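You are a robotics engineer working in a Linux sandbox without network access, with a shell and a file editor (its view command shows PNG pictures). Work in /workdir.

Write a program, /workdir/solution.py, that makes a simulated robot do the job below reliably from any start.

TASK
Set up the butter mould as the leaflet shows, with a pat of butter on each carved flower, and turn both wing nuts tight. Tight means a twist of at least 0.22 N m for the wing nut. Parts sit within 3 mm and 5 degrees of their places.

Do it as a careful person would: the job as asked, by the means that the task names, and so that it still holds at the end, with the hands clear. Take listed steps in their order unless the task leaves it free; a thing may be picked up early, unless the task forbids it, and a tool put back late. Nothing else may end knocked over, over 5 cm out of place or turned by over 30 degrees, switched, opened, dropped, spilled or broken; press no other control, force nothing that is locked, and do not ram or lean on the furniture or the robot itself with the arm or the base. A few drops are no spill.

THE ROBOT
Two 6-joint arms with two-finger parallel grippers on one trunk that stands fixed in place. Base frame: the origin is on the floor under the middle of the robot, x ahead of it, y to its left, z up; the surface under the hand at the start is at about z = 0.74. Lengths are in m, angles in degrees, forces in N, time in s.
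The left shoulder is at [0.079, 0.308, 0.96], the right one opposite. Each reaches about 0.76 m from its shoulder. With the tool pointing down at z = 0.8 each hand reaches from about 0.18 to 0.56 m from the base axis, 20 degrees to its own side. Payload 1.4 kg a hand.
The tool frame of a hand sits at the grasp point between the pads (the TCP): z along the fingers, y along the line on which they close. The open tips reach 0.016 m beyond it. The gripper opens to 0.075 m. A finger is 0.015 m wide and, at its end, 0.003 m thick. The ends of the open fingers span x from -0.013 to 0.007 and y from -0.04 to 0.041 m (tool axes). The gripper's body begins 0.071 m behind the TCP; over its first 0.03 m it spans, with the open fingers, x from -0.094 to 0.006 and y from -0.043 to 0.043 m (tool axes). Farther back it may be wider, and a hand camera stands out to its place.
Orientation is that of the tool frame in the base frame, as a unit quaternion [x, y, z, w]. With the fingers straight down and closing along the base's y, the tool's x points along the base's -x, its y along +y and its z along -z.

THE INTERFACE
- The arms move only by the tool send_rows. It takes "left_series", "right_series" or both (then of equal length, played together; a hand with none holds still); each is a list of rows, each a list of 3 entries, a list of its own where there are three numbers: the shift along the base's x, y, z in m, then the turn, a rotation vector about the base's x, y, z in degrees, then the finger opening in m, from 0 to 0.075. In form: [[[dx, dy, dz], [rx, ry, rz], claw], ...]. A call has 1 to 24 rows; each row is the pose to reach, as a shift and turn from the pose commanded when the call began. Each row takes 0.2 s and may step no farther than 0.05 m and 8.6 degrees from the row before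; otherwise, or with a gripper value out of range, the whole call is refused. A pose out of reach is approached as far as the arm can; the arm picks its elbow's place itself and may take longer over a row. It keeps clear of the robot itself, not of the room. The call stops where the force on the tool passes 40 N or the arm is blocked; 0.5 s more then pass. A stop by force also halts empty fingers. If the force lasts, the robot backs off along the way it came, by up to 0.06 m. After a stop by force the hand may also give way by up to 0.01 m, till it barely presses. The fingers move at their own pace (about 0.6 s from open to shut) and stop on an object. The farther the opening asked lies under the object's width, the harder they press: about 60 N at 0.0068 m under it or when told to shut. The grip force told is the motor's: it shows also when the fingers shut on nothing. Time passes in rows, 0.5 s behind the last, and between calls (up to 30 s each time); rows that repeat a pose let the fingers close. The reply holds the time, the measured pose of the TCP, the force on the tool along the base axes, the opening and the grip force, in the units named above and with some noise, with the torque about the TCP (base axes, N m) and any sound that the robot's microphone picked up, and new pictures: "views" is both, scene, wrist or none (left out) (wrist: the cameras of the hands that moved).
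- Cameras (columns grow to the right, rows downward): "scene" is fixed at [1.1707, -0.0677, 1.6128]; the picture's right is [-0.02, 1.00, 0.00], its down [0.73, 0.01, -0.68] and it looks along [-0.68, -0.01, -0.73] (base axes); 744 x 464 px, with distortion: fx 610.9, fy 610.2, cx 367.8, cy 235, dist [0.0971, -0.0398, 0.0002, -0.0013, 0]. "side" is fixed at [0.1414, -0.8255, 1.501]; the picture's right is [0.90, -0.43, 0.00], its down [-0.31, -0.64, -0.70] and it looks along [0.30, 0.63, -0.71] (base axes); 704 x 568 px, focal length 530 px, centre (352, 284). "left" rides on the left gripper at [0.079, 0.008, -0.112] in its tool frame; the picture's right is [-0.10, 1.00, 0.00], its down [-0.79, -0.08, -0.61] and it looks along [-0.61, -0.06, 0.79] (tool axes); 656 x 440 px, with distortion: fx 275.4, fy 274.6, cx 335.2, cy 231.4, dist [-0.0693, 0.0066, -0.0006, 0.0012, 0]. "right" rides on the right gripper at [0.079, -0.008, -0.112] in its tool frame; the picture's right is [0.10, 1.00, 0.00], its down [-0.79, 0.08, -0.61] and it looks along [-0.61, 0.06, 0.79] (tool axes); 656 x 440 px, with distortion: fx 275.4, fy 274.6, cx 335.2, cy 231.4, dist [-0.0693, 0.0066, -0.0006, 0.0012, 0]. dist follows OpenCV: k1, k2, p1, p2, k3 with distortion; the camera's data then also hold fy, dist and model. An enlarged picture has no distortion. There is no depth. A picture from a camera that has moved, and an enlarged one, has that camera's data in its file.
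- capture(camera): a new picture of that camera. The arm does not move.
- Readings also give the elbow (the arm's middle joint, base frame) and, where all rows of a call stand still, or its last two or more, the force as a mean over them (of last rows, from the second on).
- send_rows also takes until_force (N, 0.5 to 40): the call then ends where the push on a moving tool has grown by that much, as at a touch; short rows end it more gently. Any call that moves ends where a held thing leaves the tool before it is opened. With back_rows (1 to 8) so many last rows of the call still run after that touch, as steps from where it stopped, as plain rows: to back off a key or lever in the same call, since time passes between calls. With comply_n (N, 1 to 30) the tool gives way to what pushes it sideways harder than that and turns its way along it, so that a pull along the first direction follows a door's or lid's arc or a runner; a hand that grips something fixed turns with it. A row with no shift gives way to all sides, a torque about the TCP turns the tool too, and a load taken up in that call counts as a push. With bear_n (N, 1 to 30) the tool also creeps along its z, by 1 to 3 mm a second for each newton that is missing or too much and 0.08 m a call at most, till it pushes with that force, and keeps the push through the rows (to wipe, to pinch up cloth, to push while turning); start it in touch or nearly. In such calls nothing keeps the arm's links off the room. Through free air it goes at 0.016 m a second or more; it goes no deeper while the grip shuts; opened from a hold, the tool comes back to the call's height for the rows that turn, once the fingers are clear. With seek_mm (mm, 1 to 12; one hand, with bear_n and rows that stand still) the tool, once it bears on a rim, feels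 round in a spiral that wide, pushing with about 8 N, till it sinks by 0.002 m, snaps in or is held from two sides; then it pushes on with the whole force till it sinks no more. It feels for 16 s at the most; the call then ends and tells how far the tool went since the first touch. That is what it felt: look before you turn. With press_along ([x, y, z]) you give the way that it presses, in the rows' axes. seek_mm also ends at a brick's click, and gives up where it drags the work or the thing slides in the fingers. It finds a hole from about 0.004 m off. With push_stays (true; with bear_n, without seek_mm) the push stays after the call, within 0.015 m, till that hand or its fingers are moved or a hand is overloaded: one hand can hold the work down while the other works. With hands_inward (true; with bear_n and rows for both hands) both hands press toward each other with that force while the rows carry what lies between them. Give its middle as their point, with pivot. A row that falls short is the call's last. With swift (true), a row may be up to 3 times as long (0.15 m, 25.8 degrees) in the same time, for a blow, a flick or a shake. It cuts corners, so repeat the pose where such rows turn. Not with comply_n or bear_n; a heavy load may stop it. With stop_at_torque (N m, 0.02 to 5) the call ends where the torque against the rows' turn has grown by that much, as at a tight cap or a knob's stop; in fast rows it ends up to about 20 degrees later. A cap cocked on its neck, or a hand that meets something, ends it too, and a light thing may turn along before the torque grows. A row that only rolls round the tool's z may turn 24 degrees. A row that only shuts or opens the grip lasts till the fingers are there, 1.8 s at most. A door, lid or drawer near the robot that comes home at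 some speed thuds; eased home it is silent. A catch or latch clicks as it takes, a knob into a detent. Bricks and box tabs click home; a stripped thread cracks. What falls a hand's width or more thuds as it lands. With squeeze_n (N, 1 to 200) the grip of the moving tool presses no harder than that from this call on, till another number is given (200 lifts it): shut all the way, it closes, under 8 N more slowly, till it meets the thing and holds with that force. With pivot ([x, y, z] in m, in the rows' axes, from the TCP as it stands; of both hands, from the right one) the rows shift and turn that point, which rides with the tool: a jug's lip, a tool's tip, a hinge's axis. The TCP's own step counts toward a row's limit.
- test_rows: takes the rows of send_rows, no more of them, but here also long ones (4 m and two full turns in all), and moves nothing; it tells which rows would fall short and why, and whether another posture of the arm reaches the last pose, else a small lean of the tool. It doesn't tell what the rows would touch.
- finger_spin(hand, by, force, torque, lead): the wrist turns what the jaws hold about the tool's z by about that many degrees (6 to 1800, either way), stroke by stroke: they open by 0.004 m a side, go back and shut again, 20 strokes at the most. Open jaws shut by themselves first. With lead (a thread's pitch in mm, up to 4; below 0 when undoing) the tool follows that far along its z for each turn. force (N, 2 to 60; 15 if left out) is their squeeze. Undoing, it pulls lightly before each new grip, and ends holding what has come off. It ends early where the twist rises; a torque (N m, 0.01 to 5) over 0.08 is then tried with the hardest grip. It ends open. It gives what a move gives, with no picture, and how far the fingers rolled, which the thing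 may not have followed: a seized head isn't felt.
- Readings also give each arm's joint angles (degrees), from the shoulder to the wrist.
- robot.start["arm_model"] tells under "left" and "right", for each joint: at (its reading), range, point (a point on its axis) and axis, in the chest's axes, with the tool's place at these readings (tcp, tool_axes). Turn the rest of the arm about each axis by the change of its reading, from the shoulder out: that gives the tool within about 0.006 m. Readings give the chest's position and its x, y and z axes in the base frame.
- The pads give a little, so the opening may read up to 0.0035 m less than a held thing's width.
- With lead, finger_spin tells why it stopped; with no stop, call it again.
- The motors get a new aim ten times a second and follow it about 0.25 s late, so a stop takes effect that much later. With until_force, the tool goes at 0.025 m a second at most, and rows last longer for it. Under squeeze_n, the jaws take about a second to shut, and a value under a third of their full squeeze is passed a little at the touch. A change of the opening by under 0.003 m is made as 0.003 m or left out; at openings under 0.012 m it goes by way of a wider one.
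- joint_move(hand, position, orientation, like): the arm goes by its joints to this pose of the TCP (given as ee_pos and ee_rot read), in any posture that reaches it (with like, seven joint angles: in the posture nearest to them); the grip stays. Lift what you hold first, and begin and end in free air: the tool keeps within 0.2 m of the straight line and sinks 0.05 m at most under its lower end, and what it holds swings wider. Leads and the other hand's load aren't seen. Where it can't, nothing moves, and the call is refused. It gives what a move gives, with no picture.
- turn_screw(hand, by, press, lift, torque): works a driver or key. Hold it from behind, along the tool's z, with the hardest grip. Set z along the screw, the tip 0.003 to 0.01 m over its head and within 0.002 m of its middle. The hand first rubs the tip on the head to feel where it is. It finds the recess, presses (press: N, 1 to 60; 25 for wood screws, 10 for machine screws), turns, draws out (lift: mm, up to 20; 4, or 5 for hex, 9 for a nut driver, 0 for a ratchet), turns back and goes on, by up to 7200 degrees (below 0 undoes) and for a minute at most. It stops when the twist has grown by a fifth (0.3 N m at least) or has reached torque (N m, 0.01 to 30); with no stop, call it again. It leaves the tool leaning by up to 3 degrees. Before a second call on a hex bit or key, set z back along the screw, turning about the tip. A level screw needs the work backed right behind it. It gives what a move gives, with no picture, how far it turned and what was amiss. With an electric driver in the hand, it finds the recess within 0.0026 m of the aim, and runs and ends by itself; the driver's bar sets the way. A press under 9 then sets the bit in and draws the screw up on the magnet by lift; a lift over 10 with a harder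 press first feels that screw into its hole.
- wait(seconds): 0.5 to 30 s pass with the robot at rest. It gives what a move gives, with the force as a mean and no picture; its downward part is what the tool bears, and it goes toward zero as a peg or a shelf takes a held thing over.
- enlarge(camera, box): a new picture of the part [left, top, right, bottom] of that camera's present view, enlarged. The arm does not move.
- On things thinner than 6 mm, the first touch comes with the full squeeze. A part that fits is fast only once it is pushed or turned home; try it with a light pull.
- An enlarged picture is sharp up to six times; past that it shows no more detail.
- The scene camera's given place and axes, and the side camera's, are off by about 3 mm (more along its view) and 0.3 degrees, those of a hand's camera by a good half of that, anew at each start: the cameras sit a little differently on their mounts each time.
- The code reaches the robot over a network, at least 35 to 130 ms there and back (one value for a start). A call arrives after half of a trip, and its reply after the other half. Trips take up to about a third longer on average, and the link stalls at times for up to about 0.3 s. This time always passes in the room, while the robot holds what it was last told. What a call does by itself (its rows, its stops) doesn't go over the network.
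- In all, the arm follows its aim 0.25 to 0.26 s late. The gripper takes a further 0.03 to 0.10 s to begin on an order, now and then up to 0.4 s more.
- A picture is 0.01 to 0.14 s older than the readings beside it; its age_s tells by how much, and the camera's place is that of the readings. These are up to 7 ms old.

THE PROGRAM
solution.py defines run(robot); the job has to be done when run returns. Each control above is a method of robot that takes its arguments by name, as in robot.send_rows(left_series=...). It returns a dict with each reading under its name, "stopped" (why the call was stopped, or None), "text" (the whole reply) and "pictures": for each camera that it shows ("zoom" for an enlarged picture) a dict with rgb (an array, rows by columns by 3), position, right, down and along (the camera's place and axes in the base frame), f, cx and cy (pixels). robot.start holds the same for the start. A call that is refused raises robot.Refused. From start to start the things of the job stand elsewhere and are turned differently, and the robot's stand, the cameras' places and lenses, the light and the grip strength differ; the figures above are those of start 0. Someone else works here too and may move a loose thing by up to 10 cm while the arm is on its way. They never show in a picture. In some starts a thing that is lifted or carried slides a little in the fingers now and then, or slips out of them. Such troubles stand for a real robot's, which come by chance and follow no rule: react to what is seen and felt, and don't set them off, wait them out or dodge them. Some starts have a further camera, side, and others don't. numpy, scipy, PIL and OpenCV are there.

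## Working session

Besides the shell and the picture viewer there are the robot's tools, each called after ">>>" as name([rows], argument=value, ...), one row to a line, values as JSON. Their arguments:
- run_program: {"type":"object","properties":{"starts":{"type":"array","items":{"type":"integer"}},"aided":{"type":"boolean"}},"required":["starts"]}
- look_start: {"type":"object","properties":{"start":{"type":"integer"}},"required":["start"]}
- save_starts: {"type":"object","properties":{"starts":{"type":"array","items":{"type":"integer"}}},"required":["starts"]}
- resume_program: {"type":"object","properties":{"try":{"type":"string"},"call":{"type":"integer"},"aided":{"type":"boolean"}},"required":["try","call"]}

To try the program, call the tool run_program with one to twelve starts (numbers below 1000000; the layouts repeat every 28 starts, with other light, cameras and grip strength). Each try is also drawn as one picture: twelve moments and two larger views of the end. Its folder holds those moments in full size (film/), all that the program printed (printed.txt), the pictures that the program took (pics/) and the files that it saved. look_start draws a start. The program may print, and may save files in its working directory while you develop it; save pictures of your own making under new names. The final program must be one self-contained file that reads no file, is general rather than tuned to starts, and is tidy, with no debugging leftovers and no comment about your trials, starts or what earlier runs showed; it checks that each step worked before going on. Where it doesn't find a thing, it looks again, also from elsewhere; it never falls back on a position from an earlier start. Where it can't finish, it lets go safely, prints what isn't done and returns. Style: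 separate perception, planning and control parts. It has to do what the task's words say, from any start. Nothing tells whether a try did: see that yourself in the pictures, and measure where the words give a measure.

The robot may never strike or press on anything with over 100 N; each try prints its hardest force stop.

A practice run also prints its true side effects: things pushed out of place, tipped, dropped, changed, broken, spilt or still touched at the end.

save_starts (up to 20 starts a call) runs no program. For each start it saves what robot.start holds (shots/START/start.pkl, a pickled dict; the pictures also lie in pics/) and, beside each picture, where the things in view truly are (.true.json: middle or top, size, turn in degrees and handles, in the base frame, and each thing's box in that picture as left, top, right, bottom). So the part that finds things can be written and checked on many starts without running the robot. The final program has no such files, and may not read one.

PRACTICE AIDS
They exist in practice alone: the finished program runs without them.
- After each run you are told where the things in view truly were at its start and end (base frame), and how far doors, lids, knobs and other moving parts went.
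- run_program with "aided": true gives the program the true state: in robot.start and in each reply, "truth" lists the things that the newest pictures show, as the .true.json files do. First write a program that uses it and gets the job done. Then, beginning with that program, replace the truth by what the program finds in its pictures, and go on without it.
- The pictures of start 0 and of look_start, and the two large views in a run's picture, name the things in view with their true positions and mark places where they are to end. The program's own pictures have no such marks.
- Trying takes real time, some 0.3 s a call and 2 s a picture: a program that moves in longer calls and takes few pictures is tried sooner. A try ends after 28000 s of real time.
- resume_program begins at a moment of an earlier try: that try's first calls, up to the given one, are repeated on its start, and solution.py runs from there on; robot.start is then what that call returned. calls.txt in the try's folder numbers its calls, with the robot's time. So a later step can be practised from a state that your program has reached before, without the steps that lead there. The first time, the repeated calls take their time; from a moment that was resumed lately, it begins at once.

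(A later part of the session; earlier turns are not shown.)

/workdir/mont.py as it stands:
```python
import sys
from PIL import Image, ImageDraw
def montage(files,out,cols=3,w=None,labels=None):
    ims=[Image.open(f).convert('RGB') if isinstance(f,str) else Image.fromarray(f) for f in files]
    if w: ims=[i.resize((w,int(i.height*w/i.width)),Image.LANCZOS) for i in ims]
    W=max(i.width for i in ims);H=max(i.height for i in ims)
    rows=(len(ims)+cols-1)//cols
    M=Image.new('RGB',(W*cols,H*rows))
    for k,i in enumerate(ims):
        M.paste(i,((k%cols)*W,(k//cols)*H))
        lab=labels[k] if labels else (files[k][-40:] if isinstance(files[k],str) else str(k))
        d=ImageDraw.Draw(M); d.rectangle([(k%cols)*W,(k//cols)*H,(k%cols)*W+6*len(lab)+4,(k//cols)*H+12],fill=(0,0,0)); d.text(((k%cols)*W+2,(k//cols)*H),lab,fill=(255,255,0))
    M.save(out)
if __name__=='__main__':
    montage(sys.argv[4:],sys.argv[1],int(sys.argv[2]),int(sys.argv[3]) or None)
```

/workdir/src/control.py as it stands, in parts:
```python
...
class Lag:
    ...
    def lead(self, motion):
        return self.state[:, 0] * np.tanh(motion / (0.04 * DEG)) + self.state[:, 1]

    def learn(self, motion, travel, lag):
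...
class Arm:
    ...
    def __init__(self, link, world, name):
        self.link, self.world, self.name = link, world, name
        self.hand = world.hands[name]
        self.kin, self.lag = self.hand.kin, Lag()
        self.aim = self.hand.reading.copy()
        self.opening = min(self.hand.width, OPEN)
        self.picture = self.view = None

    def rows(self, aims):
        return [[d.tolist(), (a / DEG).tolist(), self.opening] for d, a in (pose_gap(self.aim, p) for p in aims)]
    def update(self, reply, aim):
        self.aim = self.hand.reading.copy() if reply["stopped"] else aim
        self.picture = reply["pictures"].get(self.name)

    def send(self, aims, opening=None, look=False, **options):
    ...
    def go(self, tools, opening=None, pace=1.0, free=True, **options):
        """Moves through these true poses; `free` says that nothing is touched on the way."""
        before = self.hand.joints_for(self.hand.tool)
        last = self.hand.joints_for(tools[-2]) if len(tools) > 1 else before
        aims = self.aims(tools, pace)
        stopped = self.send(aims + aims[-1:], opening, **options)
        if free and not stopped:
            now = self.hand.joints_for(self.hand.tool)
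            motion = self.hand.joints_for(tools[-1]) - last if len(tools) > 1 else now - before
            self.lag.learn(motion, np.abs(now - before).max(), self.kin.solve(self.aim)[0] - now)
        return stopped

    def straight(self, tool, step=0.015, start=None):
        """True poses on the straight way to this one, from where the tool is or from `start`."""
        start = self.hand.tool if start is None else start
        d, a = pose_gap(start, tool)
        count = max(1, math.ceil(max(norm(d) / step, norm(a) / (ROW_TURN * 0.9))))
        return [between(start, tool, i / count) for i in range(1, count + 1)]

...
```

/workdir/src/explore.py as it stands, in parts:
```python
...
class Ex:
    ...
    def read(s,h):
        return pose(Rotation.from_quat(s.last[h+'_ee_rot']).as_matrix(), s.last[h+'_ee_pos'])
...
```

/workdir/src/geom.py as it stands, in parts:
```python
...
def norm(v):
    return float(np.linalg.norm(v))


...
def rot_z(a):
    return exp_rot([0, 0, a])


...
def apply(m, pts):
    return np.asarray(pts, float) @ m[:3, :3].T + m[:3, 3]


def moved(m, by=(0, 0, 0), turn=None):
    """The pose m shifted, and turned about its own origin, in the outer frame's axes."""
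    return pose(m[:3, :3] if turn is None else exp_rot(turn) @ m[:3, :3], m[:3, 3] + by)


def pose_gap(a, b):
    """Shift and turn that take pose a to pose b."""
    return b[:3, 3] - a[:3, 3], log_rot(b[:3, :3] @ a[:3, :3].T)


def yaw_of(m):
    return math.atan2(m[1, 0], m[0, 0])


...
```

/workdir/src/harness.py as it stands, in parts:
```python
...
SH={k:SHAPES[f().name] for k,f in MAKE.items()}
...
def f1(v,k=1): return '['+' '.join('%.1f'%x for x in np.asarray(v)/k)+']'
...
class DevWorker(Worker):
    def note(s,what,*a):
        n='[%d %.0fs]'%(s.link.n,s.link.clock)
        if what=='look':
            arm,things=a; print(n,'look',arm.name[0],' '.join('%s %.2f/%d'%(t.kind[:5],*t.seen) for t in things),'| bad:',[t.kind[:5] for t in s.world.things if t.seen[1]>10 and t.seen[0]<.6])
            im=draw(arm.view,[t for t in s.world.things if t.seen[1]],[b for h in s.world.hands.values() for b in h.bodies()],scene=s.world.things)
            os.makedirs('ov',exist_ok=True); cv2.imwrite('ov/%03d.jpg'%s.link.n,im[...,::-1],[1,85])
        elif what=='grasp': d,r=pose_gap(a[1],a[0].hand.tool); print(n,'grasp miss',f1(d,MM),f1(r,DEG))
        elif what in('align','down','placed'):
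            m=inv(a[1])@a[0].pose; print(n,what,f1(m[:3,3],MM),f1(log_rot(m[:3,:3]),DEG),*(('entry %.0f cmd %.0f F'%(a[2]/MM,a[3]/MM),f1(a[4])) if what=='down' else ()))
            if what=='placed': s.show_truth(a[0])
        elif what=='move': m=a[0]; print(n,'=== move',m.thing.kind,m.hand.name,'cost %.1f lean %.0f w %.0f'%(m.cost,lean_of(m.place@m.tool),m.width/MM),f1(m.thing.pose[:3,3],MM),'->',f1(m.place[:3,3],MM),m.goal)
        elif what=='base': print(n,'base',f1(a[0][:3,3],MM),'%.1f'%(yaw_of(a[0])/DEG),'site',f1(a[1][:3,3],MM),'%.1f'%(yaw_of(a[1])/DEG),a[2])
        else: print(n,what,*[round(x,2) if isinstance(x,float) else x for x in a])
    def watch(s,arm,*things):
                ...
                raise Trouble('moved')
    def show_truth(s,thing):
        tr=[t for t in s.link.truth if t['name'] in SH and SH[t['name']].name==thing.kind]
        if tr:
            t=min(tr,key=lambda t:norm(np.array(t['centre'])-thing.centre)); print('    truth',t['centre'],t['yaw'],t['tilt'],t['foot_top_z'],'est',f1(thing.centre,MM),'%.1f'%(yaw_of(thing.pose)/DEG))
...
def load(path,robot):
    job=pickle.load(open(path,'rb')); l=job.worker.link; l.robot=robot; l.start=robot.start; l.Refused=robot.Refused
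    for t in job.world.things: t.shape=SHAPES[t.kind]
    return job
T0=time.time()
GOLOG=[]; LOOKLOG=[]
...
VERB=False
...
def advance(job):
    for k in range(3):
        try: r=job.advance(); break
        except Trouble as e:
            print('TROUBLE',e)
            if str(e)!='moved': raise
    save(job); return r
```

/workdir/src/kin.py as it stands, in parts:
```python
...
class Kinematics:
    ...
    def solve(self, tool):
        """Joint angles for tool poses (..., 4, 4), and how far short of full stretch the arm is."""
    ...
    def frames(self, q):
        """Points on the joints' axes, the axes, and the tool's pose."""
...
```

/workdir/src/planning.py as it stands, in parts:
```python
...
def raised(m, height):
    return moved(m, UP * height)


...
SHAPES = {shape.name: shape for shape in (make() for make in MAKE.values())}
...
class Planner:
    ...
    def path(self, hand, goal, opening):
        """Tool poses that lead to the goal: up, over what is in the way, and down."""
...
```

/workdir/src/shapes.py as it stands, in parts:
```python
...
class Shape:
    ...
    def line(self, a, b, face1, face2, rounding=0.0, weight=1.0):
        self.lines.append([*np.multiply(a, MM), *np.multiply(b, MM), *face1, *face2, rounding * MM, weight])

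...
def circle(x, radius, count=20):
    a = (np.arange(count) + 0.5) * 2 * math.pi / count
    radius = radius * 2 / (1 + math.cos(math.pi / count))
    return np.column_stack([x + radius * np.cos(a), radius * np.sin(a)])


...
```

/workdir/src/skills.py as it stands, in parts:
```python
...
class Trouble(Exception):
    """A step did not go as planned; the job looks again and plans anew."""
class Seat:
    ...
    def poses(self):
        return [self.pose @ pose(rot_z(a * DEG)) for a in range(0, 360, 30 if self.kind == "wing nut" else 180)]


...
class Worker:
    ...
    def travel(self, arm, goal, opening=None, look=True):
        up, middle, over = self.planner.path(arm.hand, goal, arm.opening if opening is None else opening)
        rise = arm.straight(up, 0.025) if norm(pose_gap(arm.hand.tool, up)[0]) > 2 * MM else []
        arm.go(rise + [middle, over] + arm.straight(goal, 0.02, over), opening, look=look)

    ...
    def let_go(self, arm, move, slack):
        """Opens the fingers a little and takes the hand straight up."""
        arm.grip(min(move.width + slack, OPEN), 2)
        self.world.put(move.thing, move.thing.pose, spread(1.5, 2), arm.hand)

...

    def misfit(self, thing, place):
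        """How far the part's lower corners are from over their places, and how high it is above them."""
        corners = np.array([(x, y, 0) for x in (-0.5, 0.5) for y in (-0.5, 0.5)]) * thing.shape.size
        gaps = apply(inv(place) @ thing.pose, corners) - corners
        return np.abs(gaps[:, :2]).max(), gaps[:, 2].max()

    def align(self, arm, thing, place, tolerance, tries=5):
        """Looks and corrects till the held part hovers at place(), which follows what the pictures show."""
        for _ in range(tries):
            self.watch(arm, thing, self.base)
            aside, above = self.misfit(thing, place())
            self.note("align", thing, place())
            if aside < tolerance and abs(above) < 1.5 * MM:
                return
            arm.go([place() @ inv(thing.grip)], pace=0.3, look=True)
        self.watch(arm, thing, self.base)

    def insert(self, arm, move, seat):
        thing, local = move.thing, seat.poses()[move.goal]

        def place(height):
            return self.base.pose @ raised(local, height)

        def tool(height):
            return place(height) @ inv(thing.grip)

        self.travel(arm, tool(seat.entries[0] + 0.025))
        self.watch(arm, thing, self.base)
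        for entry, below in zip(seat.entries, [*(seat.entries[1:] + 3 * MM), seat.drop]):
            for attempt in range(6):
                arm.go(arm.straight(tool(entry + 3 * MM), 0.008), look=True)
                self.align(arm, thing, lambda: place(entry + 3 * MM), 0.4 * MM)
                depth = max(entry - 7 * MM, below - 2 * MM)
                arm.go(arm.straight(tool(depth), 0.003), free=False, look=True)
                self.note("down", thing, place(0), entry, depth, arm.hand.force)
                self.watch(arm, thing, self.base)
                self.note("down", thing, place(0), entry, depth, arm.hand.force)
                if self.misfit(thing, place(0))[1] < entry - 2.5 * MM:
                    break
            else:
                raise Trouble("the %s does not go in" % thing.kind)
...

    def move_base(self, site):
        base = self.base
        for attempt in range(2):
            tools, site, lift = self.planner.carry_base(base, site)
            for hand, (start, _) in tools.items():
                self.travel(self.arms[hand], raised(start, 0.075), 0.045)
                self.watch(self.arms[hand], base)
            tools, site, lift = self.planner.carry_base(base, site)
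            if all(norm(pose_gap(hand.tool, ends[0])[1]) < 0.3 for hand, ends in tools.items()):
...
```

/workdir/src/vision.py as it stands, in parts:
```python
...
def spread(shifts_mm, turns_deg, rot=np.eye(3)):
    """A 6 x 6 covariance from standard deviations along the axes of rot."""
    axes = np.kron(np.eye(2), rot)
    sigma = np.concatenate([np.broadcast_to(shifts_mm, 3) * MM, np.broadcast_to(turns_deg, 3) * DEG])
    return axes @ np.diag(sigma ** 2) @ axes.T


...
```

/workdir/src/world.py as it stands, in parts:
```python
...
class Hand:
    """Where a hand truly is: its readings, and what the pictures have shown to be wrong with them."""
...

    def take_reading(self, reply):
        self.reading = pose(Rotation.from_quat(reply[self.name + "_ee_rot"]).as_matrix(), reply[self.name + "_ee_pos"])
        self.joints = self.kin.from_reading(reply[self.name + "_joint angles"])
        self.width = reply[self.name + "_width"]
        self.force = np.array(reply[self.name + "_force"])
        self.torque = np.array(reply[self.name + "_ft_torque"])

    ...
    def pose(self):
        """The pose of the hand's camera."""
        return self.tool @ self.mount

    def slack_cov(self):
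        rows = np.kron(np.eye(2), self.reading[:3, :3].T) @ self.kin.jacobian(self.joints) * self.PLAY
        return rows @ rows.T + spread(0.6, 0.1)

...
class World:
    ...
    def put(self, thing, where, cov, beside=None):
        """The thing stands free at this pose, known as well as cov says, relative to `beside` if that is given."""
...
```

View /workdir/runs/013_start3/film.png

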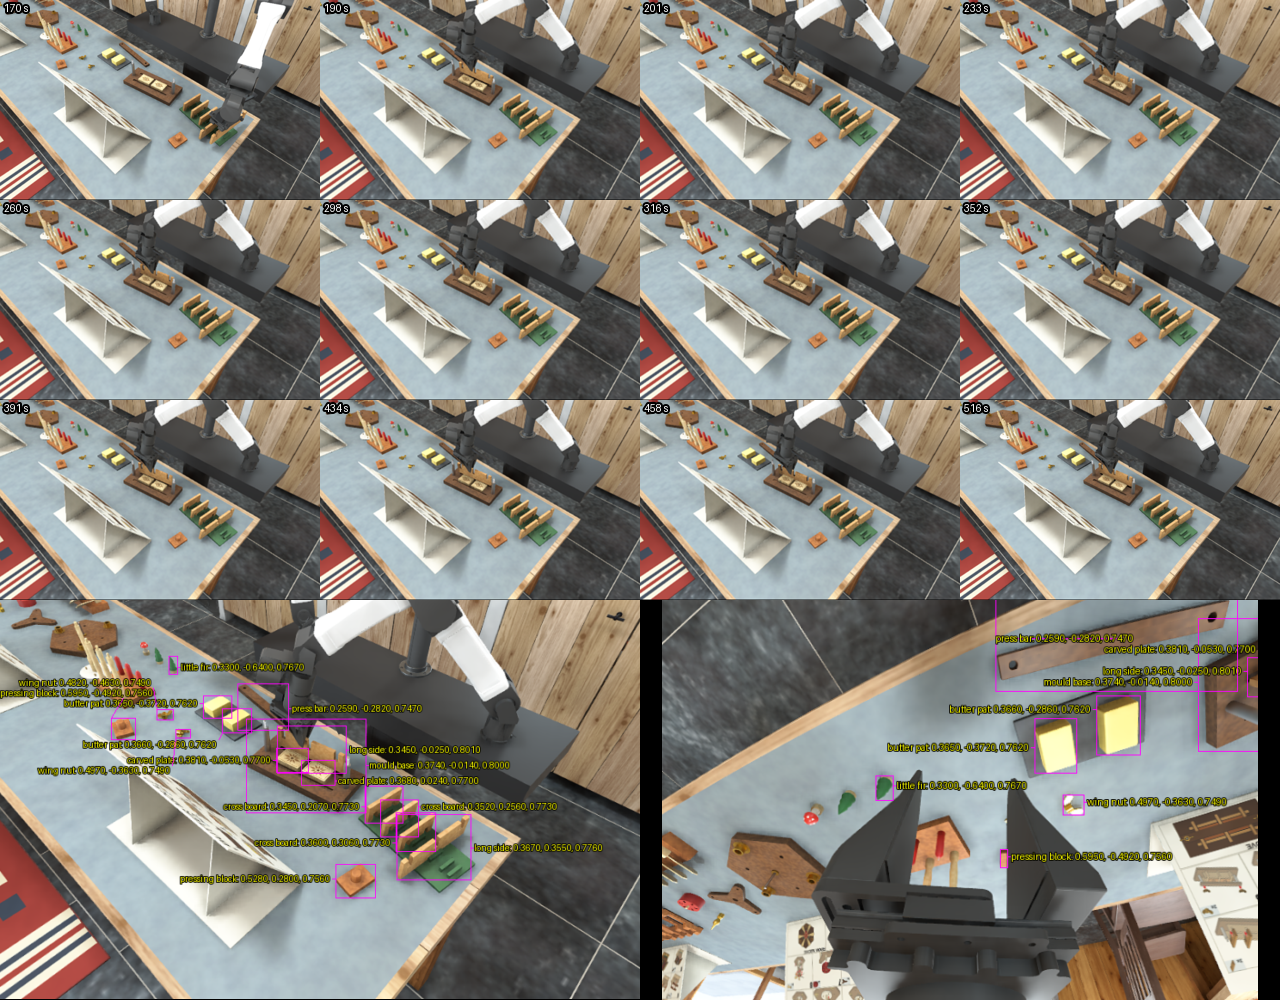

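```bash
cd /workdir; python - <<'E'
p='src/skills.py'; s=open(p).read()
a=s.index("    def misfit(self"); b=s.index("    def move_base")
s=s[:a]+'''    def misfit(self, thing, place):
        """How far the part's lower corners are from over their places, and how high the highest is above its place."""
        corners = np.array([(x, y, 0) for x in (-0.5, 0.5) for y in (-0.5, 0.5)]) * thing.shape.size
        gaps = apply(inv(place) @ thing.pose, corners) - corners
        return np.abs(gaps[:, :2]).max(), gaps[:, 2].max()

    def insert(self, arm, move, seat):
        """Lowers the part to each entry in turn. Where it lands on a rim, the picture shows how to aim the next try."""
        thing, local = move.thing, seat.poses()[move.goal]
        offset, rng = np.zeros(3), np.random.default_rng(0)

        def tool(height):
            aimed = pose(rot_z(offset[2]), (*offset[:2], height))
            return self.base.pose @ local @ aimed @ inv(thing.grip)

        def state():
            m = inv(self.base.pose @ local) @ thing.pose
            return np.array([*m[:2, 3], yaw_of(m)]), self.misfit(thing, self.base.pose @ local)[1]

        self.travel(arm, tool(seat.entries[0] + 0.025))
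        self.watch(arm, thing, self.base)
        arm.go(arm.straight(tool(seat.entries[0] + 0.012), 0.008), look=True)
        self.watch(arm, thing, self.base)
        for entry in seat.entries:
            arm.go(arm.straight(tool(entry + 4 * MM), 0.005), free=entry == seat.entries[0], look=True)
            self.watch(arm, thing, self.base)
            self.note("align", thing, self.base.pose @ local)
            offset -= 0.5 * np.clip(state()[0], -2 * MM, 2 * MM) * (entry == seat.entries[0])
            for attempt in range(10):
                above, depth = tool(entry + 5 * MM), max(entry - 8 * MM, seat.drop - 3 * MM)
                arm.go([above] + arm.straight(tool(depth), 0.0025, above), pace=0.3, free=False, look=True)
                self.world.jolt(thing)
                self.watch(arm, thing, self.base)
                error, height = state()
                self.note("down", thing, self.base.pose @ local, entry, depth, arm.hand.force, offset)
                if height < entry - 3 * MM:
                    break
                scatter = rng.normal(size=3) * [0.7 * MM, 0.7 * MM, 0.5 * MM / thing.shape.size[0]] * (attempt > 1)
                offset = np.clip(offset - 0.8 * error + scatter, -np.array([5 * MM, 5 * MM, 2 * DEG]), [5 * MM, 5 * MM, 2 * DEG])
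            else:
                raise Trouble("the %s does not go in" % thing.kind)
        arm.go(arm.straight(tool(seat.drop - 3 * MM * (seat.drop == 0)), 0.005), free=False)
        self.note("down", thing, self.base.pose @ local, 0, 0, arm.hand.force, offset)
        self.let_go(arm, move, 0.007)
        self.world.put(thing, self.base.pose @ local, spread((1, 1, 2), 1.5), self.base)
        arm.go(arm.straight(raised(arm.hand.tool, 0.05), 0.01), look=True)
        self.watch(arm, thing, self.base)
        self.note("placed", thing, self.base.pose @ local)
        thing.base, seat.thing = self.base, thing

'''+s[b:]
open(p,'w').write(s)
p='src/world.py'; s=open(p).read()
s=s.replace('''    def take_reading(self, reply):
        for hand in''','''    def jolt(self, thing):
        """A held thing has touched something: it may have shifted between the pads, and the arm has given way."""
        at, slack = self.slots[thing], self.slots[thing.holder][Hand.SLACK]
        self.cov[np.ix_(at, at)] += spread((0.4, 0.02, 0.4), (0.05, 0.5, 0.05))
        self.cov[np.ix_(slack, slack)] += thing.holder.slack_cov()

    def take_reading(self, reply):
        for hand in''')
open(p,'w').write(s)
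p='src/control.py'; s=open(p).read()
s=s.replace('''            self.lag.learn(motion, np.abs(now - before).max(), self.kin.solve(self.aim)[0] - now)
''','''            likely = self.kin.frames(now + self.lag.lead(motion))[2]
            if self.adrift or norm(pose_gap(likely, self.aim)[0]) > 0.012:
                self.aim, self.adrift = likely, False
            else:
                self.lag.learn(motion, np.abs(now - before).max(), self.kin.solve(self.aim)[0] - now)
''')
s=s.replace("        self.picture = self.view = None\n","        self.picture = self.view = None\n        self.adrift = False\n")
s=s.replace('''        self.picture = reply["pictures"].get(self.name)
''','''        self.adrift |= bool(reply["stopped"])
        self.picture = reply["pictures"].get(self.name)
''')
open(p,'w').write(s)
p='src/harness.py'; s=open(p).read()
s=s.replace("'entry %.0f cmd %.0f F'%(a[2]/MM,a[3]/MM),f1(a[4]))","'entry %.0f cmd %.0f F'%(a[2]/MM,a[3]/MM),f1(a[4]),'off',f1(a[5]/[MM,MM,DEG]),s.brief(a[0]))")
s=s.replace('''    def show_truth(s,thing):''','''    def brief(s,thing):
        tr=[t for t in s.link.truth if t['name'] in SH and SH[t['name']].name==thing.kind]
        if not tr: return ''
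        t=min(tr,key=lambda t:norm(np.array(t['centre'])-thing.centre)); return 'T z%.0f t%s'%(t['foot_top_z'][0]/MM-740,t['tilt'])
    def show_truth(s,thing):''')
s=s.replace("    for t in job.world.things: t.shape=SHAPES[t.kind]\n","    for t in job.world.things: t.shape=SHAPES[t.kind]\n    for a in job.worker.arms.values(): a.__dict__.setdefault('adrift',False)\n")
s=s.replace("arm,things=a; print(n,'look'","arm,things=a; bad=[t for t in s.world.things if t.seen[1]>10 and t.seen[0]<.6]\n            if bad or VERB or any(t.seen[0]<.8 for t in things): print(n,'look'")
open(p,'w').write(s)
E
cat > solution.py <<'E'
import sys; sys.path.insert(0,'/workdir/src')
from harness import *
def run(robot):
    job=load('/workdir/runs/011_start3/ck/069.pkl',robot)
    pickle.dump(pickle.load(open('/workdir/runs/011_start3/start.pkl','rb')),open('start.pkl','wb'))
    while not job.steps[5][0].thing: advance(job)
E
```

```text
(no output)
```

>>> resume_program(try="011_start3", call=69, aided=true)

```text
start 3: the program crashed; ended at 425 s after 124 calls; force stops 0; side effects: none; picture: runs/014_start3/film.png
truly, at the start (base frame, m): mould base middle [0.481, -0.015, 0.8], turned -87.0 degrees; long side middle [0.375, 0.405, 0.776], turned -9.0 degrees; long side middle [0.367, 0.355, 0.776], turned -9.0 degrees; cross board middle [0.36, 0.306, 0.773], turned -9.0 degrees; cross board middle [0.352, 0.256, 0.773], turned -9.0 degrees; cross board middle [0.345, 0.207, 0.773], turned -9.0 degrees; carved plate middle [0.542, 0.42, 0.746], turned -51.0 degrees; butter pat middle [0.366, -0.286, 0.762], turned -1.0 degrees; pressing block middle [0.528, 0.28, 0.756], turned -10.0 degrees; carved plate middle [0.518, -0.24, 0.746], turned 33.0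 degrees; butter pat middle [0.365, -0.372, 0.762], turned -1.0 degrees; pressing block middle [0.595, -0.492, 0.756], turned -109.0 degrees; press bar middle [0.259, -0.282, 0.747], turned -98.0 degrees; wing nut middle [0.358, 0.015, 0.749], turned 55.0 degrees; wing nut middle [0.284, 0.021, 0.749], turned -166.0 degrees; board stand middle [0.36, 0.306, 0.75], turned -99.0 degrees
truly, at the end (base frame, m): mould base middle [0.374, -0.015, 0.8], turned -81.0 degrees; long side middle [0.345, -0.019, 0.786], turned -81.0 degrees; long side middle [0.403, -0.009, 0.786], turned -81.0 degrees; cross board middle [0.374, -0.015, 0.789], turned 10.0 degrees; cross board middle [0.361, 0.063, 0.789], turned 10.0 degrees; cross board middle [0.387, -0.092, 0.789], turned 10.0 degrees; carved plate middle [0.367, 0.024, 0.77], turned -80.0 degrees; butter pat middle [0.37, 0.025, 0.805], turned 100.0 degrees; pressing block middle [0.528, 0.28, 0.756], turned -10.0 degrees; carved plate middle [0.38, -0.053, 0.77], turned 99.0 degrees; butter pat middle [0.383, -0.058, 0.808], turned 100.0 degrees; pressing block middle [0.595, -0.492, 0.756], turned -109.0 degrees; press bar middle [0.259, -0.282, 0.747], turned -98.0 degrees; wing nut middle [0.497, -0.363, 0.749], turned -159.0 degrees; wing nut middle [0.482, -0.463, 0.749], turned -41.0 degrees; board stand middle [0.36, 0.306, 0.75], turned -99.0 degrees
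 ['wing ']
[165 365s] placed [-0.0 -0.1 0.1] [-0.2 0.0 0.3]
    truth [0.387, -0.092, 0.789] 10.0 0 [0.764, 0.814] est [386.7 -91.1 789.3] 9.7
CHECKPOINT 165 320s real
[165 365s] === move butter pat right cost 0.0 lean 10 w 44 [366.1 -286.7 747.1] -> [367.4 24.3 799.1] 1
[167 372s] look r butte 0.99/90 | bad: ['long ', 'wing ']
[168 374s] look r butte 1.00/102 | bad: ['long ', 'wing ']
[169 376s] grasp miss [0.5 0.3 -0.6] [-0.1 0.0 -0.1]
[170 378s] width 41.9 44.0
[171 379s] look r butte 0.96/93 | bad: ['wing ']
[174 388s] align [-0.4 1.2 40.4] [0.1 -0.2 0.2]
[175 391s] down [0.5 -1.5 32.3] [-0.3 0.1 0.2] entry 38 cmd 30 F [0.3 0.1 1.0] off [0.2 -0.6 -0.1] T z70 t3
[176 392s] down [2.7 -1.6 27.2] [-0.4 -0.5 0.2] entry 0 cmd 0 F [0.5 0.5 1.4] off [0.2 -0.6 -0.1] T z60 t13
[178 395s] placed [-0.1 0.0 -0.2] [-0.2 -0.0 0.3]
    truth [0.37, 0.024, 0.805] 100.0 32 [0.776, 0.834] est [367.4 24.2 789.9] 99.7
CHECKPOINT 178 345s real
[178 395s] === move butter pat right cost 0.0 lean 10 w 44 [364.4 -372.5 747.8] -> [380.3 -52.6 799.1] 1
[179 400s] look r butte 0.98/89 | bad: ['long ', 'wing ']
[180 402s] look r butte 0.98/103 | bad: ['wing ']
[183 405s] grasp miss [-0.4 -1.0 0.4] [-0.0 0.0 -0.4]
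[184 407s] width 41.3 44.0
[185 409s] look r butte 0.96/93 | bad: ['wing ']
[186 414s] look r butte 0.76/93 base 0.94/151 | bad: []
[187 416s] look r butte 0.77/92 base 0.97/154 | bad: []
[188 417s] align [-2.6 0.7 39.0] [0.3 0.4 -0.2]
[189 420s] down [0.5 -1.5 31.4] [-0.4 -0.3 0.0] entry 38 cmd 30 F [-0.7 0.4 0.6] off [1.0 -0.3 0.1] T z71 t3
[190 421s] down [0.9 -2.0 28.7] [-0.6 -0.1 0.0] entry 0 cmd 0 F [0.0 0.0 2.0] off [1.0 -0.3 0.1] T z66 t8
[192 424s] look r butte 0.41/42 base 0.98/153 | bad: ['butte']
CHEAT refind butter pat [383.0 -58.0 776.0]
[193 424s] look r butte 0.49/39 base 0.93/166 | bad: ['butte']
TROUBLE moved
Traceback (most recent call last):
  File "solution.py", line 6, in run
    while not job.steps[5][0].thing: advance(job)
                                     ~~~~~~~^^^^^
  File "/workdir/src/harness.py", line 118, in advance
    try: r=job.advance(); break
           ~~~~~~~~~~~^^
  File "/workdir/src/job.py", line 43, in advance
    move = min((m for m in moves if m), key=lambda m: m.cost)
ValueError: min() iterable argument is empty
```

```bash
cd /workdir; cat runs/014_start3/printed.txt | cut -c1-170 | head -80
```

```text
[69 155s] === move long side left cost 0.0 lean 10 w 10 [374.4 404.6 748.0] -> [345.5 -19.2 758.1] 0
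[76 169s] grasp miss [0.3 0.1 0.0] [0.2 -0.1 -0.0]
[77 170s] width 9.3 10.0
[81 179s] align [-0.8 1.6 23.3] [0.1 -0.2 -0.1]
[82 182s] down [-0.3 0.7 17.0] [0.1 -0.3 -0.0] entry 18 cmd 10 F [0.5 -0.3 4.0] off [0.4 -0.8 0.0] T z36 t0
[83 184s] down [0.3 -1.0 10.1] [0.1 0.0 -0.1] entry 18 cmd 10 F [-1.0 0.7 0.5] off [0.7 -1.3 0.1] T z28 t0
[84 185s] align [0.5 -1.0 9.8] [0.1 0.1 -0.1]
[85 188s] down [0.8 -0.9 5.0] [0.3 -0.3 -0.1] entry 6 cmd -2 F [1.1 -0.9 3.3] off [0.7 -1.3 0.1] T z24 t0
[86 190s] down [1.0 -1.1 5.0] [0.1 -0.3 0.1] entry 6 cmd -2 F [0.4 0.7 3.1] off [0.0 -0.6 0.2] T z24 t0
[87 193s] down [0.8 -1.1 4.7] [0.1 -0.4 -0.0] entry 6 cmd -2 F [0.2 -0.4 3.0] off [-0.8 0.2 0.1] T z24 t0
[88 196s] down [-2.5 -2.4 4.6] [-0.7 -0.3 -0.1] entry 6 cmd -2 F [2.1 -2.4 6.0] off [-2.3 0.7 0.1] T z24 t1
[89 198s] down [-1.6 1.0 4.8] [0.2 -0.2 0.1] entry 6 cmd -2 F [-0.5 0.7 3.8] off [-1.9 2.4 -0.0] T z24 t0
[90 201s] down [-1.2 1.0 4.9] [0.2 -0.2 0.0] entry 6 cmd -2 F [-0.6 -1.0 4.5] off [-1.2 1.2 -0.1] T z24 t1
[91 203s] down [-0.3 1.0 4.7] [0.2 -0.3 0.0] entry 6 cmd -2 F [-0.3 1.1 2.9] off [0.1 1.2 -0.1] T z24 t0
[92 206s] down [1.1 0.9 4.8] [0.1 -0.4 0.1] entry 6 cmd -2 F [1.0 0.3 3.2] off [1.3 -0.1 -0.1] T z24 t1
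[93 208s] down [0.0 -0.9 5.3] [0.2 0.1 -0.2] entry 6 cmd -2 F [-0.5 1.4 2.8] off [1.1 -0.7 -0.3] T z24 t1
[94 211s] down [0.8 -0.4 -1.0] [0.2 -0.1 -0.2] entry 6 cmd -2 F [0.6 0.0 0.9] off [0.4 -0.3 -0.1] T z18 t1
[95 212s] down [0.8 -0.3 -1.1] [0.2 -0.1 -0.2] entry 0 cmd 0 F [-1.0 2.0 1.0] off [0.4 -0.3 -0.1] T z18 t1
[97 215s] placed [-0.2 -0.2 -0.5] [0.4 -0.4 -0.0]
    truth [0.345, -0.019, 0.786] -81.0 0 [0.758, 0.814] est [345.0 -18.9 785.6] -80.5
CHECKPOINT 97 158s real
[97 215s] === move long side left cost 0.0 lean 10 w 10 [366.9 355.5 748.0] -> [402.6 -9.6 758.0] 0
[100 223s] grasp miss [0.1 -0.5 0.6] [0.1 0.0 -0.2]
[101 224s] width 9.3 10.0
[105 232s] align [0.7 -1.0 21.4] [-0.1 0.0 -0.1]
[106 235s] down [1.4 0.4 12.5] [0.0 -0.1 -0.1] entry 18 cmd 10 F [-1.2 -1.5 -0.6] off [-0.3 0.5 0.1] T z30 t0
[107 236s] align [1.6 0.6 11.5] [0.1 -0.2 -0.1]
[108 238s] down [1.5 1.1 6.2] [0.3 -0.5 -0.0] entry 6 cmd -2 F [0.6 -0.6 2.2] off [-0.3 0.5 0.1] T z24 t0
[109 241s] down [0.4 0.2 5.6] [0.1 -0.1 -0.1] entry 6 cmd -2 F [1.1 -0.6 3.6] off [-1.5 -0.4 0.1] T z24 t0
[110 244s] down [-0.0 0.0 5.5] [0.2 -0.2 -0.1] entry 6 cmd -2 F [1.7 -2.5 2.7] off [-1.8 -0.6 0.2] T z24 t0
[111 246s] down [1.1 0.9 5.3] [0.3 -0.3 -0.1] entry 6 cmd -2 F [0.3 -0.4 2.7] off [-0.9 0.1 0.2] T z24 t0
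[112 249s] down [-1.5 -0.4 5.1] [0.1 0.1 0.2] entry 6 cmd -2 F [1.7 -2.0 4.3] off [-2.6 -1.1 0.3] T z23 t0
[113 252s] down [-1.6 -0.5 5.0] [-0.0 -0.3 -0.1] entry 6 cmd -2 F [2.0 -1.6 2.7] off [-3.0 -0.9 -0.1] T z24 t0
[114 254s] down [-0.6 -0.0 4.6] [0.0 -0.2 -0.1] entry 6 cmd -2 F [-1.3 1.1 2.2] off [-2.3 -0.8 -0.1] T z24 t0
[115 257s] down [0.6 0.8 4.6] [0.1 -0.5 -0.1] entry 6 cmd -2 F [1.2 -1.7 3.2] off [-1.5 -0.1 0.0] T z24 t0
[116 260s] down [-0.3 0.7 5.2] [0.2 -0.2 -0.0] entry 6 cmd -2 F [0.2 -0.3 1.9] off [-1.0 -1.1 0.1] T z24 t0
[117 262s] down [0.6 -0.1 -0.5] [0.0 0.0 -0.1] entry 6 cmd -2 F [1.2 0.8 -0.7] off [-0.1 -1.7 0.0] T z18 t1
[118 264s] down [0.7 0.2 -0.4] [0.1 -0.1 -0.2] entry 0 cmd 0 F [1.8 -0.2 -0.4] off [-0.1 -1.7 0.0] T z18 t0
[120 267s] placed [0.0 0.2 -0.1] [0.1 -0.3 0.1]
    truth [0.403, -0.01, 0.786] -80.0 0 [0.758, 0.814] est [402.6 -9.3 785.9] -80.4
CHECKPOINT 120 216s real
[120 267s] === move cross board left cost 0.0 lean 10 w 10 [359.4 306.3 748.0] -> [373.9 -14.3 764.0] 0
[124 276s] grasp miss [0.5 0.8 0.3] [0.0 -0.2 -0.1]
[125 277s] width 9.0 10.0
[127 283s] look l cross 0.91/40 base 0.86/422 | bad: ['wing ']
[128 285s] look l cross 0.94/39 base 0.84/445 | bad: ['wing ']
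[129 287s] align [-0.8 1.2 54.1] [0.2 0.2 0.2]
[130 290s] look l cross 0.97/40 base 0.84/490 | bad: ['wing ']
[130 290s] down [1.7 -0.4 42.7] [0.0 0.1 0.2] entry 50 cmd 42 F [0.3 0.2 0.1] off [0.4 -0.6 -0.1] T z67 t0
[131 292s] align [2.0 -0.4 26.9] [0.0 0.1 0.2]
[132 294s] down [2.3 -0.7 21.8] [-0.2 -0.2 0.2] entry 22 cmd 14 F [1.0 0.1 3.9] off [0.4 -0.6 -0.1] T z46 t0
[133 297s] look l cross 1.00/39 base 0.84/538 | bad: ['wing ']
[133 297s] down [0.6 0.3 14.0] [0.2 0.2 0.3] entry 22 cmd 14 F [0.4 -0.6 0.8] off [-1.5 -0.1 -0.2] T z38 t1
[134 300s] down [0.3 -0.0 -0.1] [-0.1 0.1 0.3] entry 0 cmd 0 F [0.5 -1.1 2.3] off [-1.5 -0.1 -0.2] T z24 t0
[136 302s] look l cross 1.00/56 base 0.86/480 | bad: ['wing ']
[136 302s] placed [0.1 0.6 -0.1] [0.0 0.1 0.3]
    truth [0.374, -0.014, 0.789] 10.0 0 [0.764, 0.814] est [374.0 -13.6 789.0] 9.8
CHECKPOINT 136 253s real
[136 302s] === move cross board left cost 0.0 lean 10 w 10 [351.9 256.9 748.0] -> [361.0 62.7 764.1] 0
[140 311s] grasp miss [0.1 -0.0 -0.3] [-0.1 0.0 -0.3]
[141 312s] width 9.0 10.0
[143 317s] look l cross 0.93/39 base 0.78/360 | bad: []
[145 321s] align [1.1 0.1 55.5] [0.0 -0.1 -0.2]
[146 324s] down [0.6 0.5 42.6] [-0.2 -0.2 0.2] entry 50 cmd 42 F [0.5 1.0 0.2] off [-0.5 -0.1 0.1] T z66 t0
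[147 326s] align [0.6 0.4 27.2] [-0.3 -0.2 0.2]
[148 328s] look l cross 1.00/41 base 0.79/391 | bad: []
[148 328s] down [0.3 0.4 15.0] [-0.2 -0.1 0.3] entry 22 cmd 14 F [0.4 0.3 0.3] off [-0.5 -0.1 0.1] T z39 t0
[149 331s] down [0.3 -0.2 -0.6] [-0.3 -0.2 0.3] entry 0 cmd 0 F [-0.8 0.0 1.7] off [-0.5 -0.1 0.1] T z24 t0
[151 334s] look l cross 1.00/55 base 0.76/378 | bad: []
[151 334s] placed [0.1 0.7 -0.3] [0.1 0.2 0.3]
    truth [0.361, 0.063, 0.789] 10.0 0 [0.764, 0.814] est [361.2 63.4 788.8] 9.8
CHECKPOINT 151 286s real
[151 334s] === move cross board left cost 0.4 lean 20 w 10 [344.4 207.4 748.0] -> [386.7 -91.2 764.1] 0
[154 341s] grasp miss [0.7 0.5 0.3] [-0.1 -0.1 0.4]
[155 342s] width 9.0 10.0
[157 348s] look l cross 0.87/46 base 0.89/236 | bad: ['wing ']
[158 350s] look l cross 0.87/45 base 0.86/242 | bad: ['wing ']
[159 352s] align [1.1 1.3 52.8] [0.1 0.0 0.3]
[160 355s] look l cross 0.99/44 base 0.88/253 | bad: ['wing ']
[160 355s] down [1.3 0.6 39.8] [-0.0 -0.1 0.3] entry 50 cmd 42 F [-0.3 -0.1 -0.6] off [-0.6 -0.6 -0.1] T z64 t0
```

```bash
cd /workdir; python - <<'E'
from PIL import Image
from mont import montage
import numpy as np
R='runs/014_start3/ov/'
import os
print(sorted(os.listdir(R))[-22:])
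ims=[np.array(Image.open(R+'%03d.jpg'%n).crop((400,100,950,620))) for n in (171,174,175,178,188,192)]
montage(ims,'v/a.png',3,labels=['171','174','175','178','188','192'])
E
```

```text
['159.jpg', '160.jpg', '161.jpg', '162.jpg', '165.jpg', '167.jpg', '168.jpg', '171.jpg', '172.jpg', '173.jpg', '174.jpg', '175.jpg', '178.jpg', '179.jpg', '180.jpg', '185.jpg', '186.jpg', '187.jpg', '188.jpg', '189.jpg', '192.jpg', '193.jpg']
```

View /workdir/v/a.png

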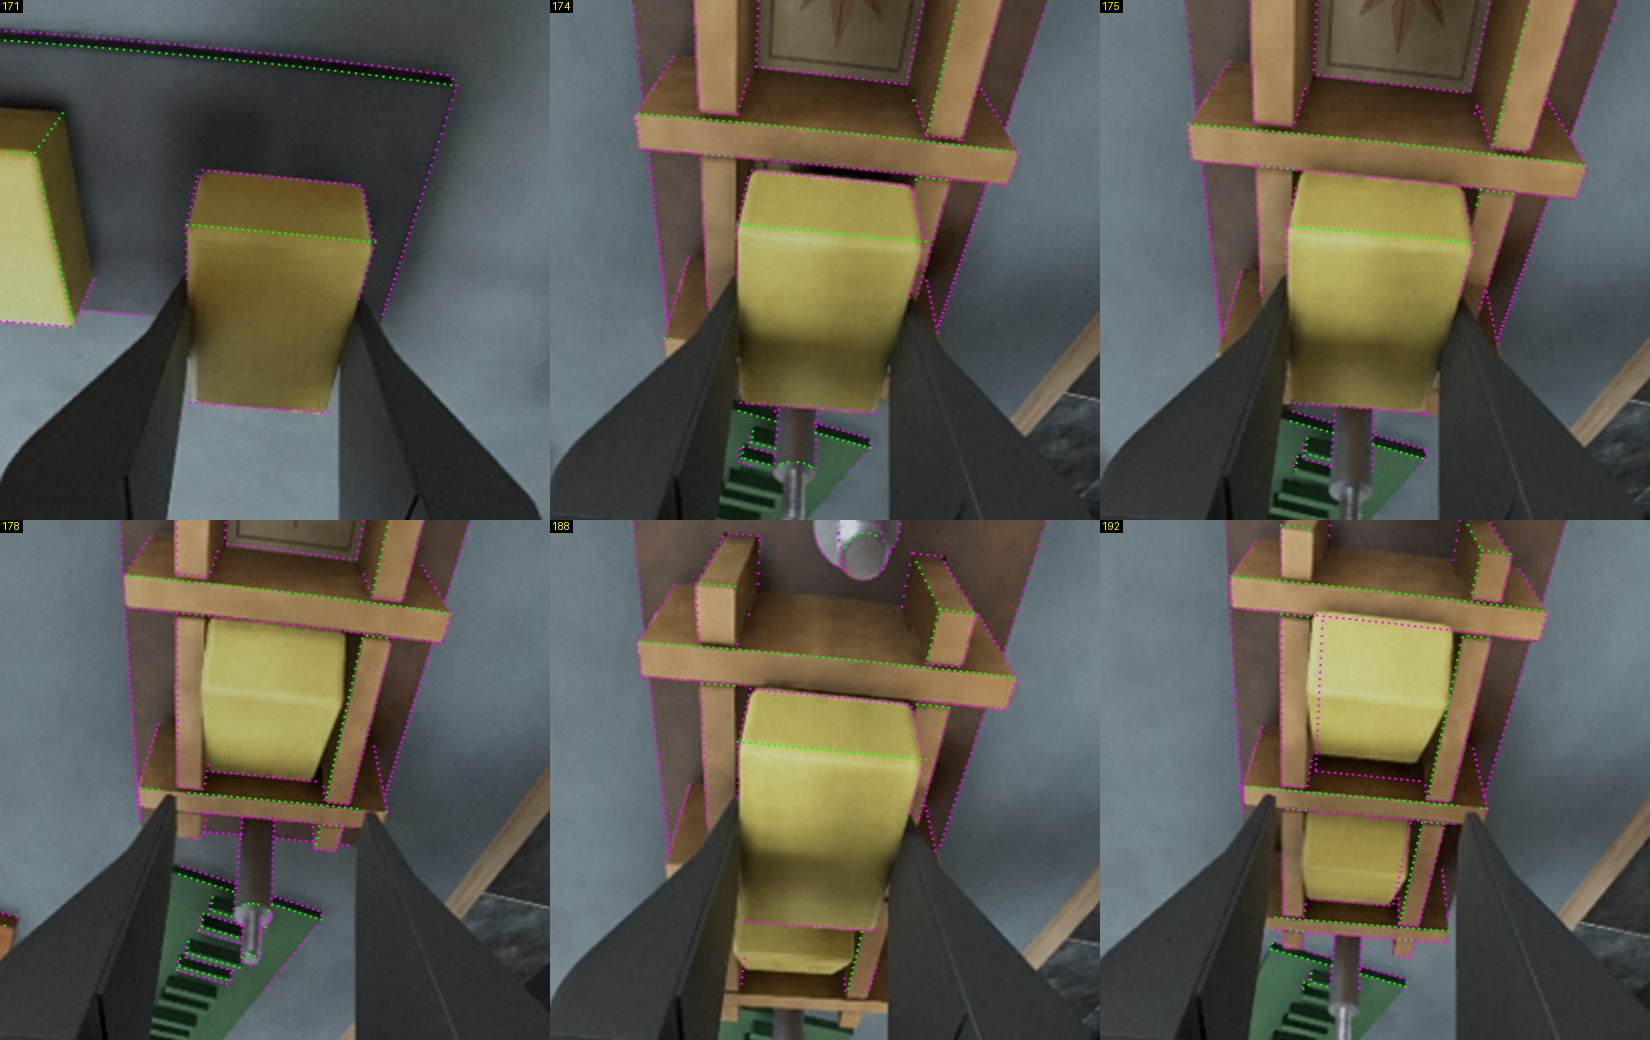

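```bash
cd /workdir; cat > t_go.py <<'E'
import sys; sys.path.insert(0,'src')
from harness import *
G=sum((pickle.load(open(f'runs/{d}/go.pkl','rb')) for d in sys.argv[2:]),[])
W,Hh=520,330
im=np.full((Hh*2,W*3,3),255,np.uint8)
for g in G:
    if g['arm'][0]!=sys.argv[1] or not g['free']: continue
    last=g['qs'][-2] if len(g['qs'])>1 else g['q0']
    mot=(g['qs'][-1]-last)/DEG; act=(g['q']-g['q0'])/DEG; lag=(g['aim']-g['q'])/DEG
    for j in range(6):
        x=np.arcsinh((mot[j] if len(g['qs'])>1 else act[j])/.1)*45+W/2+W*(j%3); y=Hh/2-lag[j]*140+Hh*(j//3)
        col=(0,0,255) if len(g['qs'])==1 else ((255,0,0) if np.abs(act).max()<10 else (0,160,0))
        cv2.circle(im,(int(x),int(y)),3,col,-1)
for j in range(6):
    ox,oy=W*(j%3),Hh*(j//3)
    for v in(-10,-1,-.1,0,.1,1,10):
        x=int(np.arcsinh(v/.1)*45+W/2+ox); cv2.line(im,(x,oy),(x,oy+Hh),(200,200,200)); cv2.putText(im,str(v),(x,oy+Hh-5),0,.4,(0,0,0))
    for v in(-1,-.5,0,.5,1):
        y=int(Hh/2-v*140+oy); cv2.line(im,(ox,y),(ox+W,y),(200,200,200)); cv2.putText(im,str(v),(ox,y),0,.4,(0,0,0))
    cv2.putText(im,'J%d'%(j+1),(ox+40,oy+20),0,.6,(0,0,0))
cv2.imwrite('v/a.png',im)
E
python t_go.py l 011_start3 012_start3 014_start3
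```

```text
(no output)
```

View /workdir/v/a.png

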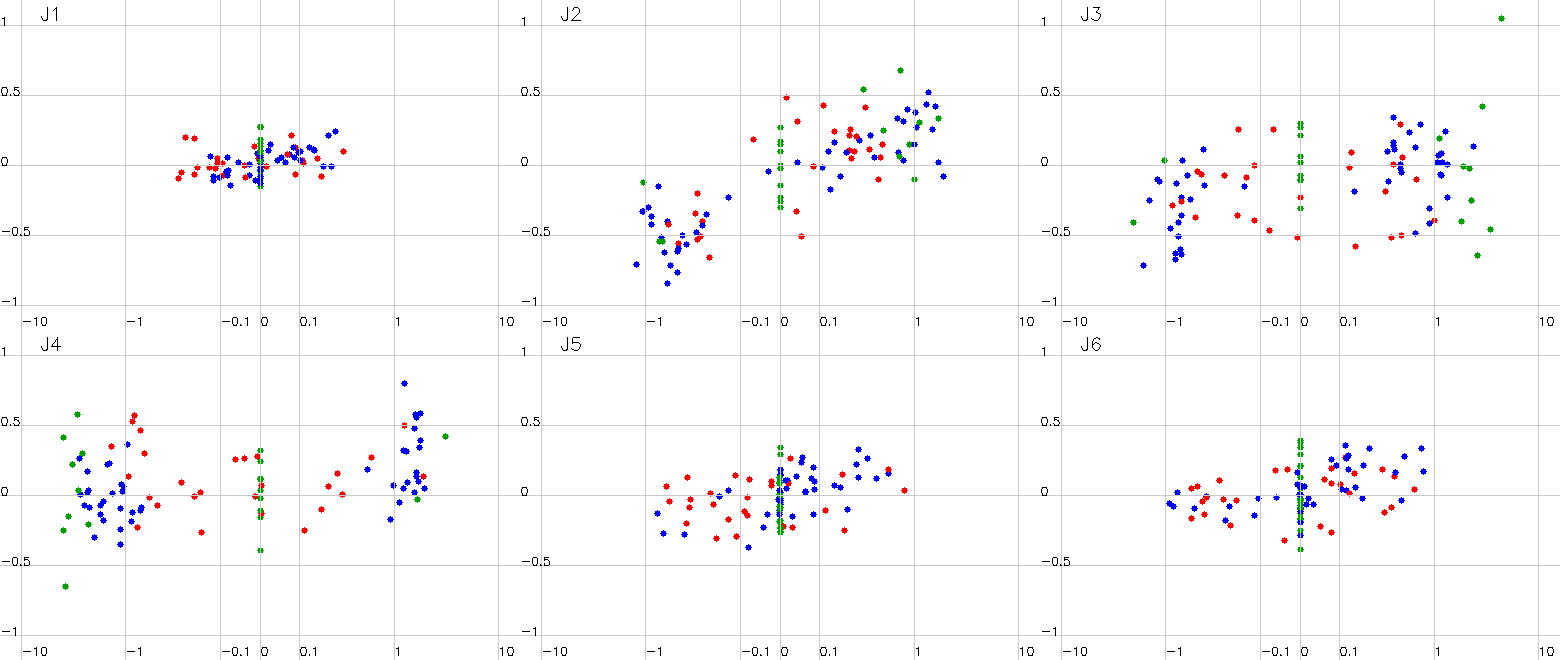

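```bash
cd /workdir; cat > solution.py <<'E'
import sys; sys.path.insert(0,'/workdir/src')
from harness import *
import harness
def run(robot):
    harness.REC=False
    job=load('/workdir/runs/011_start3/ck/077.pkl',robot); W=job.worker; w=job.world; move=job.move
    arm=W.arms[move.hand]; H=arm.hand
    A0=raised(arm.aim,.02); log=[]
    def send(tag,ds,**k):
        arm.send([moved(A0,np.array(d)*MM) for d in ds],**k)
        log.append((tag,ds[-1],pose_gap(A0,H.reading),(H.kin.solve(arm.aim)[0]-H.kin.solve(H.reading)[0])/DEG,H.kin.solve(H.reading)[0]/DEG,H.force,W.link.clock))
    send('init',[(0,0,0)]*2)
    for i in range(5): send('hold',[(0,0,0)])
    for ax in range(3):
        for v in list(range(1,7))+list(range(5,-7,-1))+list(range(-5,1)):
            send('step%d'%ax,[tuple(np.eye(3)[ax]*v*.75)])
    for i in range(6):
        send('up',[(0,0,8)]*2); send('down',[(0,0,6),(0,0,4),(0,0,2),(0,0,0),(0,0,0)])
    for i in range(6):
        send('peck',[(0,0,8)]*3+[(0,0,6),(0,0,4),(0,0,2),(0,0,0),(0,0,0)])
    for i in range(4):
        send('diag',[(5,5,8)]*3+[(2,2,6),(0,0,4),(0,0,2),(0,0,0),(0,0,0)])
    for i in range(4):
        send('-diag',[(-5,-5,8)]*3+[(-2,-2,6),(0,0,4),(0,0,2),(0,0,0),(0,0,0)])
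    pickle.dump(log,open('log.pkl','wb'))
E
```

```text
(no output)
```

>>> resume_program(try="011_start3", call=77)

```text
start 3: the program ran to its end; ended at 282 s after 104 calls; force stops 0; side effects: bm side0 is still touched; picture: runs/015_start3/film.png
truly, at the start (base frame, m): mould base middle [0.481, -0.015, 0.8], turned -87.0 degrees; long side middle [0.375, 0.405, 0.776], turned -9.0 degrees; long side middle [0.367, 0.355, 0.776], turned -9.0 degrees; cross board middle [0.36, 0.306, 0.773], turned -9.0 degrees; cross board middle [0.352, 0.256, 0.773], turned -9.0 degrees; cross board middle [0.345, 0.207, 0.773], turned -9.0 degrees; carved plate middle [0.542, 0.42, 0.746], turned -51.0 degrees; butter pat middle [0.366, -0.286, 0.762], turned -1.0 degrees; pressing block middle [0.528, 0.28, 0.756], turned -10.0 degrees; carved plate middle [0.518, -0.24, 0.746], turned 33.0 degrees; butter pat middle [0.365, -0.372, 0.762], turned -1.0 degrees; pressing block middle [0.595, -0.492, 0.756], turned -109.0 degrees; press bar middle [0.259, -0.282, 0.747], turned -98.0 degrees; wing nut middle [0.358, 0.015, 0.749], turned 55.0 degrees; wing nut middle [0.284, 0.021, 0.749], turned -166.0 degrees; board stand middle [0.36, 0.306, 0.75], turned -99.0 degrees
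truly, at the end (base frame, m): mould base middle [0.374, -0.015, 0.8], turned -81.0 degrees; long side middle [0.349, -0.01, 0.841], turned -82.0 degrees; long side middle [0.367, 0.355, 0.776], turned -9.0 degrees; cross board middle [0.36, 0.306, 0.773], turned -9.0 degrees; cross board middle [0.352, 0.256, 0.773], turned -9.0 degrees; cross board middle [0.345, 0.207, 0.773], turned -9.0 degrees; carved plate middle [0.367, 0.023, 0.77], turned -81.0 degrees; butter pat middle [0.366, -0.286, 0.762], turned -1.0 degrees; pressing block middle [0.528, 0.28, 0.756], turned -10.0 degrees; carved plate middle [0.381, -0.053, 0.77], turned 99.0 degrees; butter pat middle [0.365, -0.372, 0.762], turned -1.0 degrees; pressing block middle [0.595, -0.492, 0.756], turned -109.0 degrees; press bar middle [0.259, -0.282, 0.747], turned -98.0 degrees; wing nut middle [0.497, -0.363, 0.749], turned -159.0 degrees; wing nut middle [0.482, -0.463, 0.749], turned -41.0 degrees; little fir middle [0.33, -0.64, 0.767], turned -90.0 degrees
```

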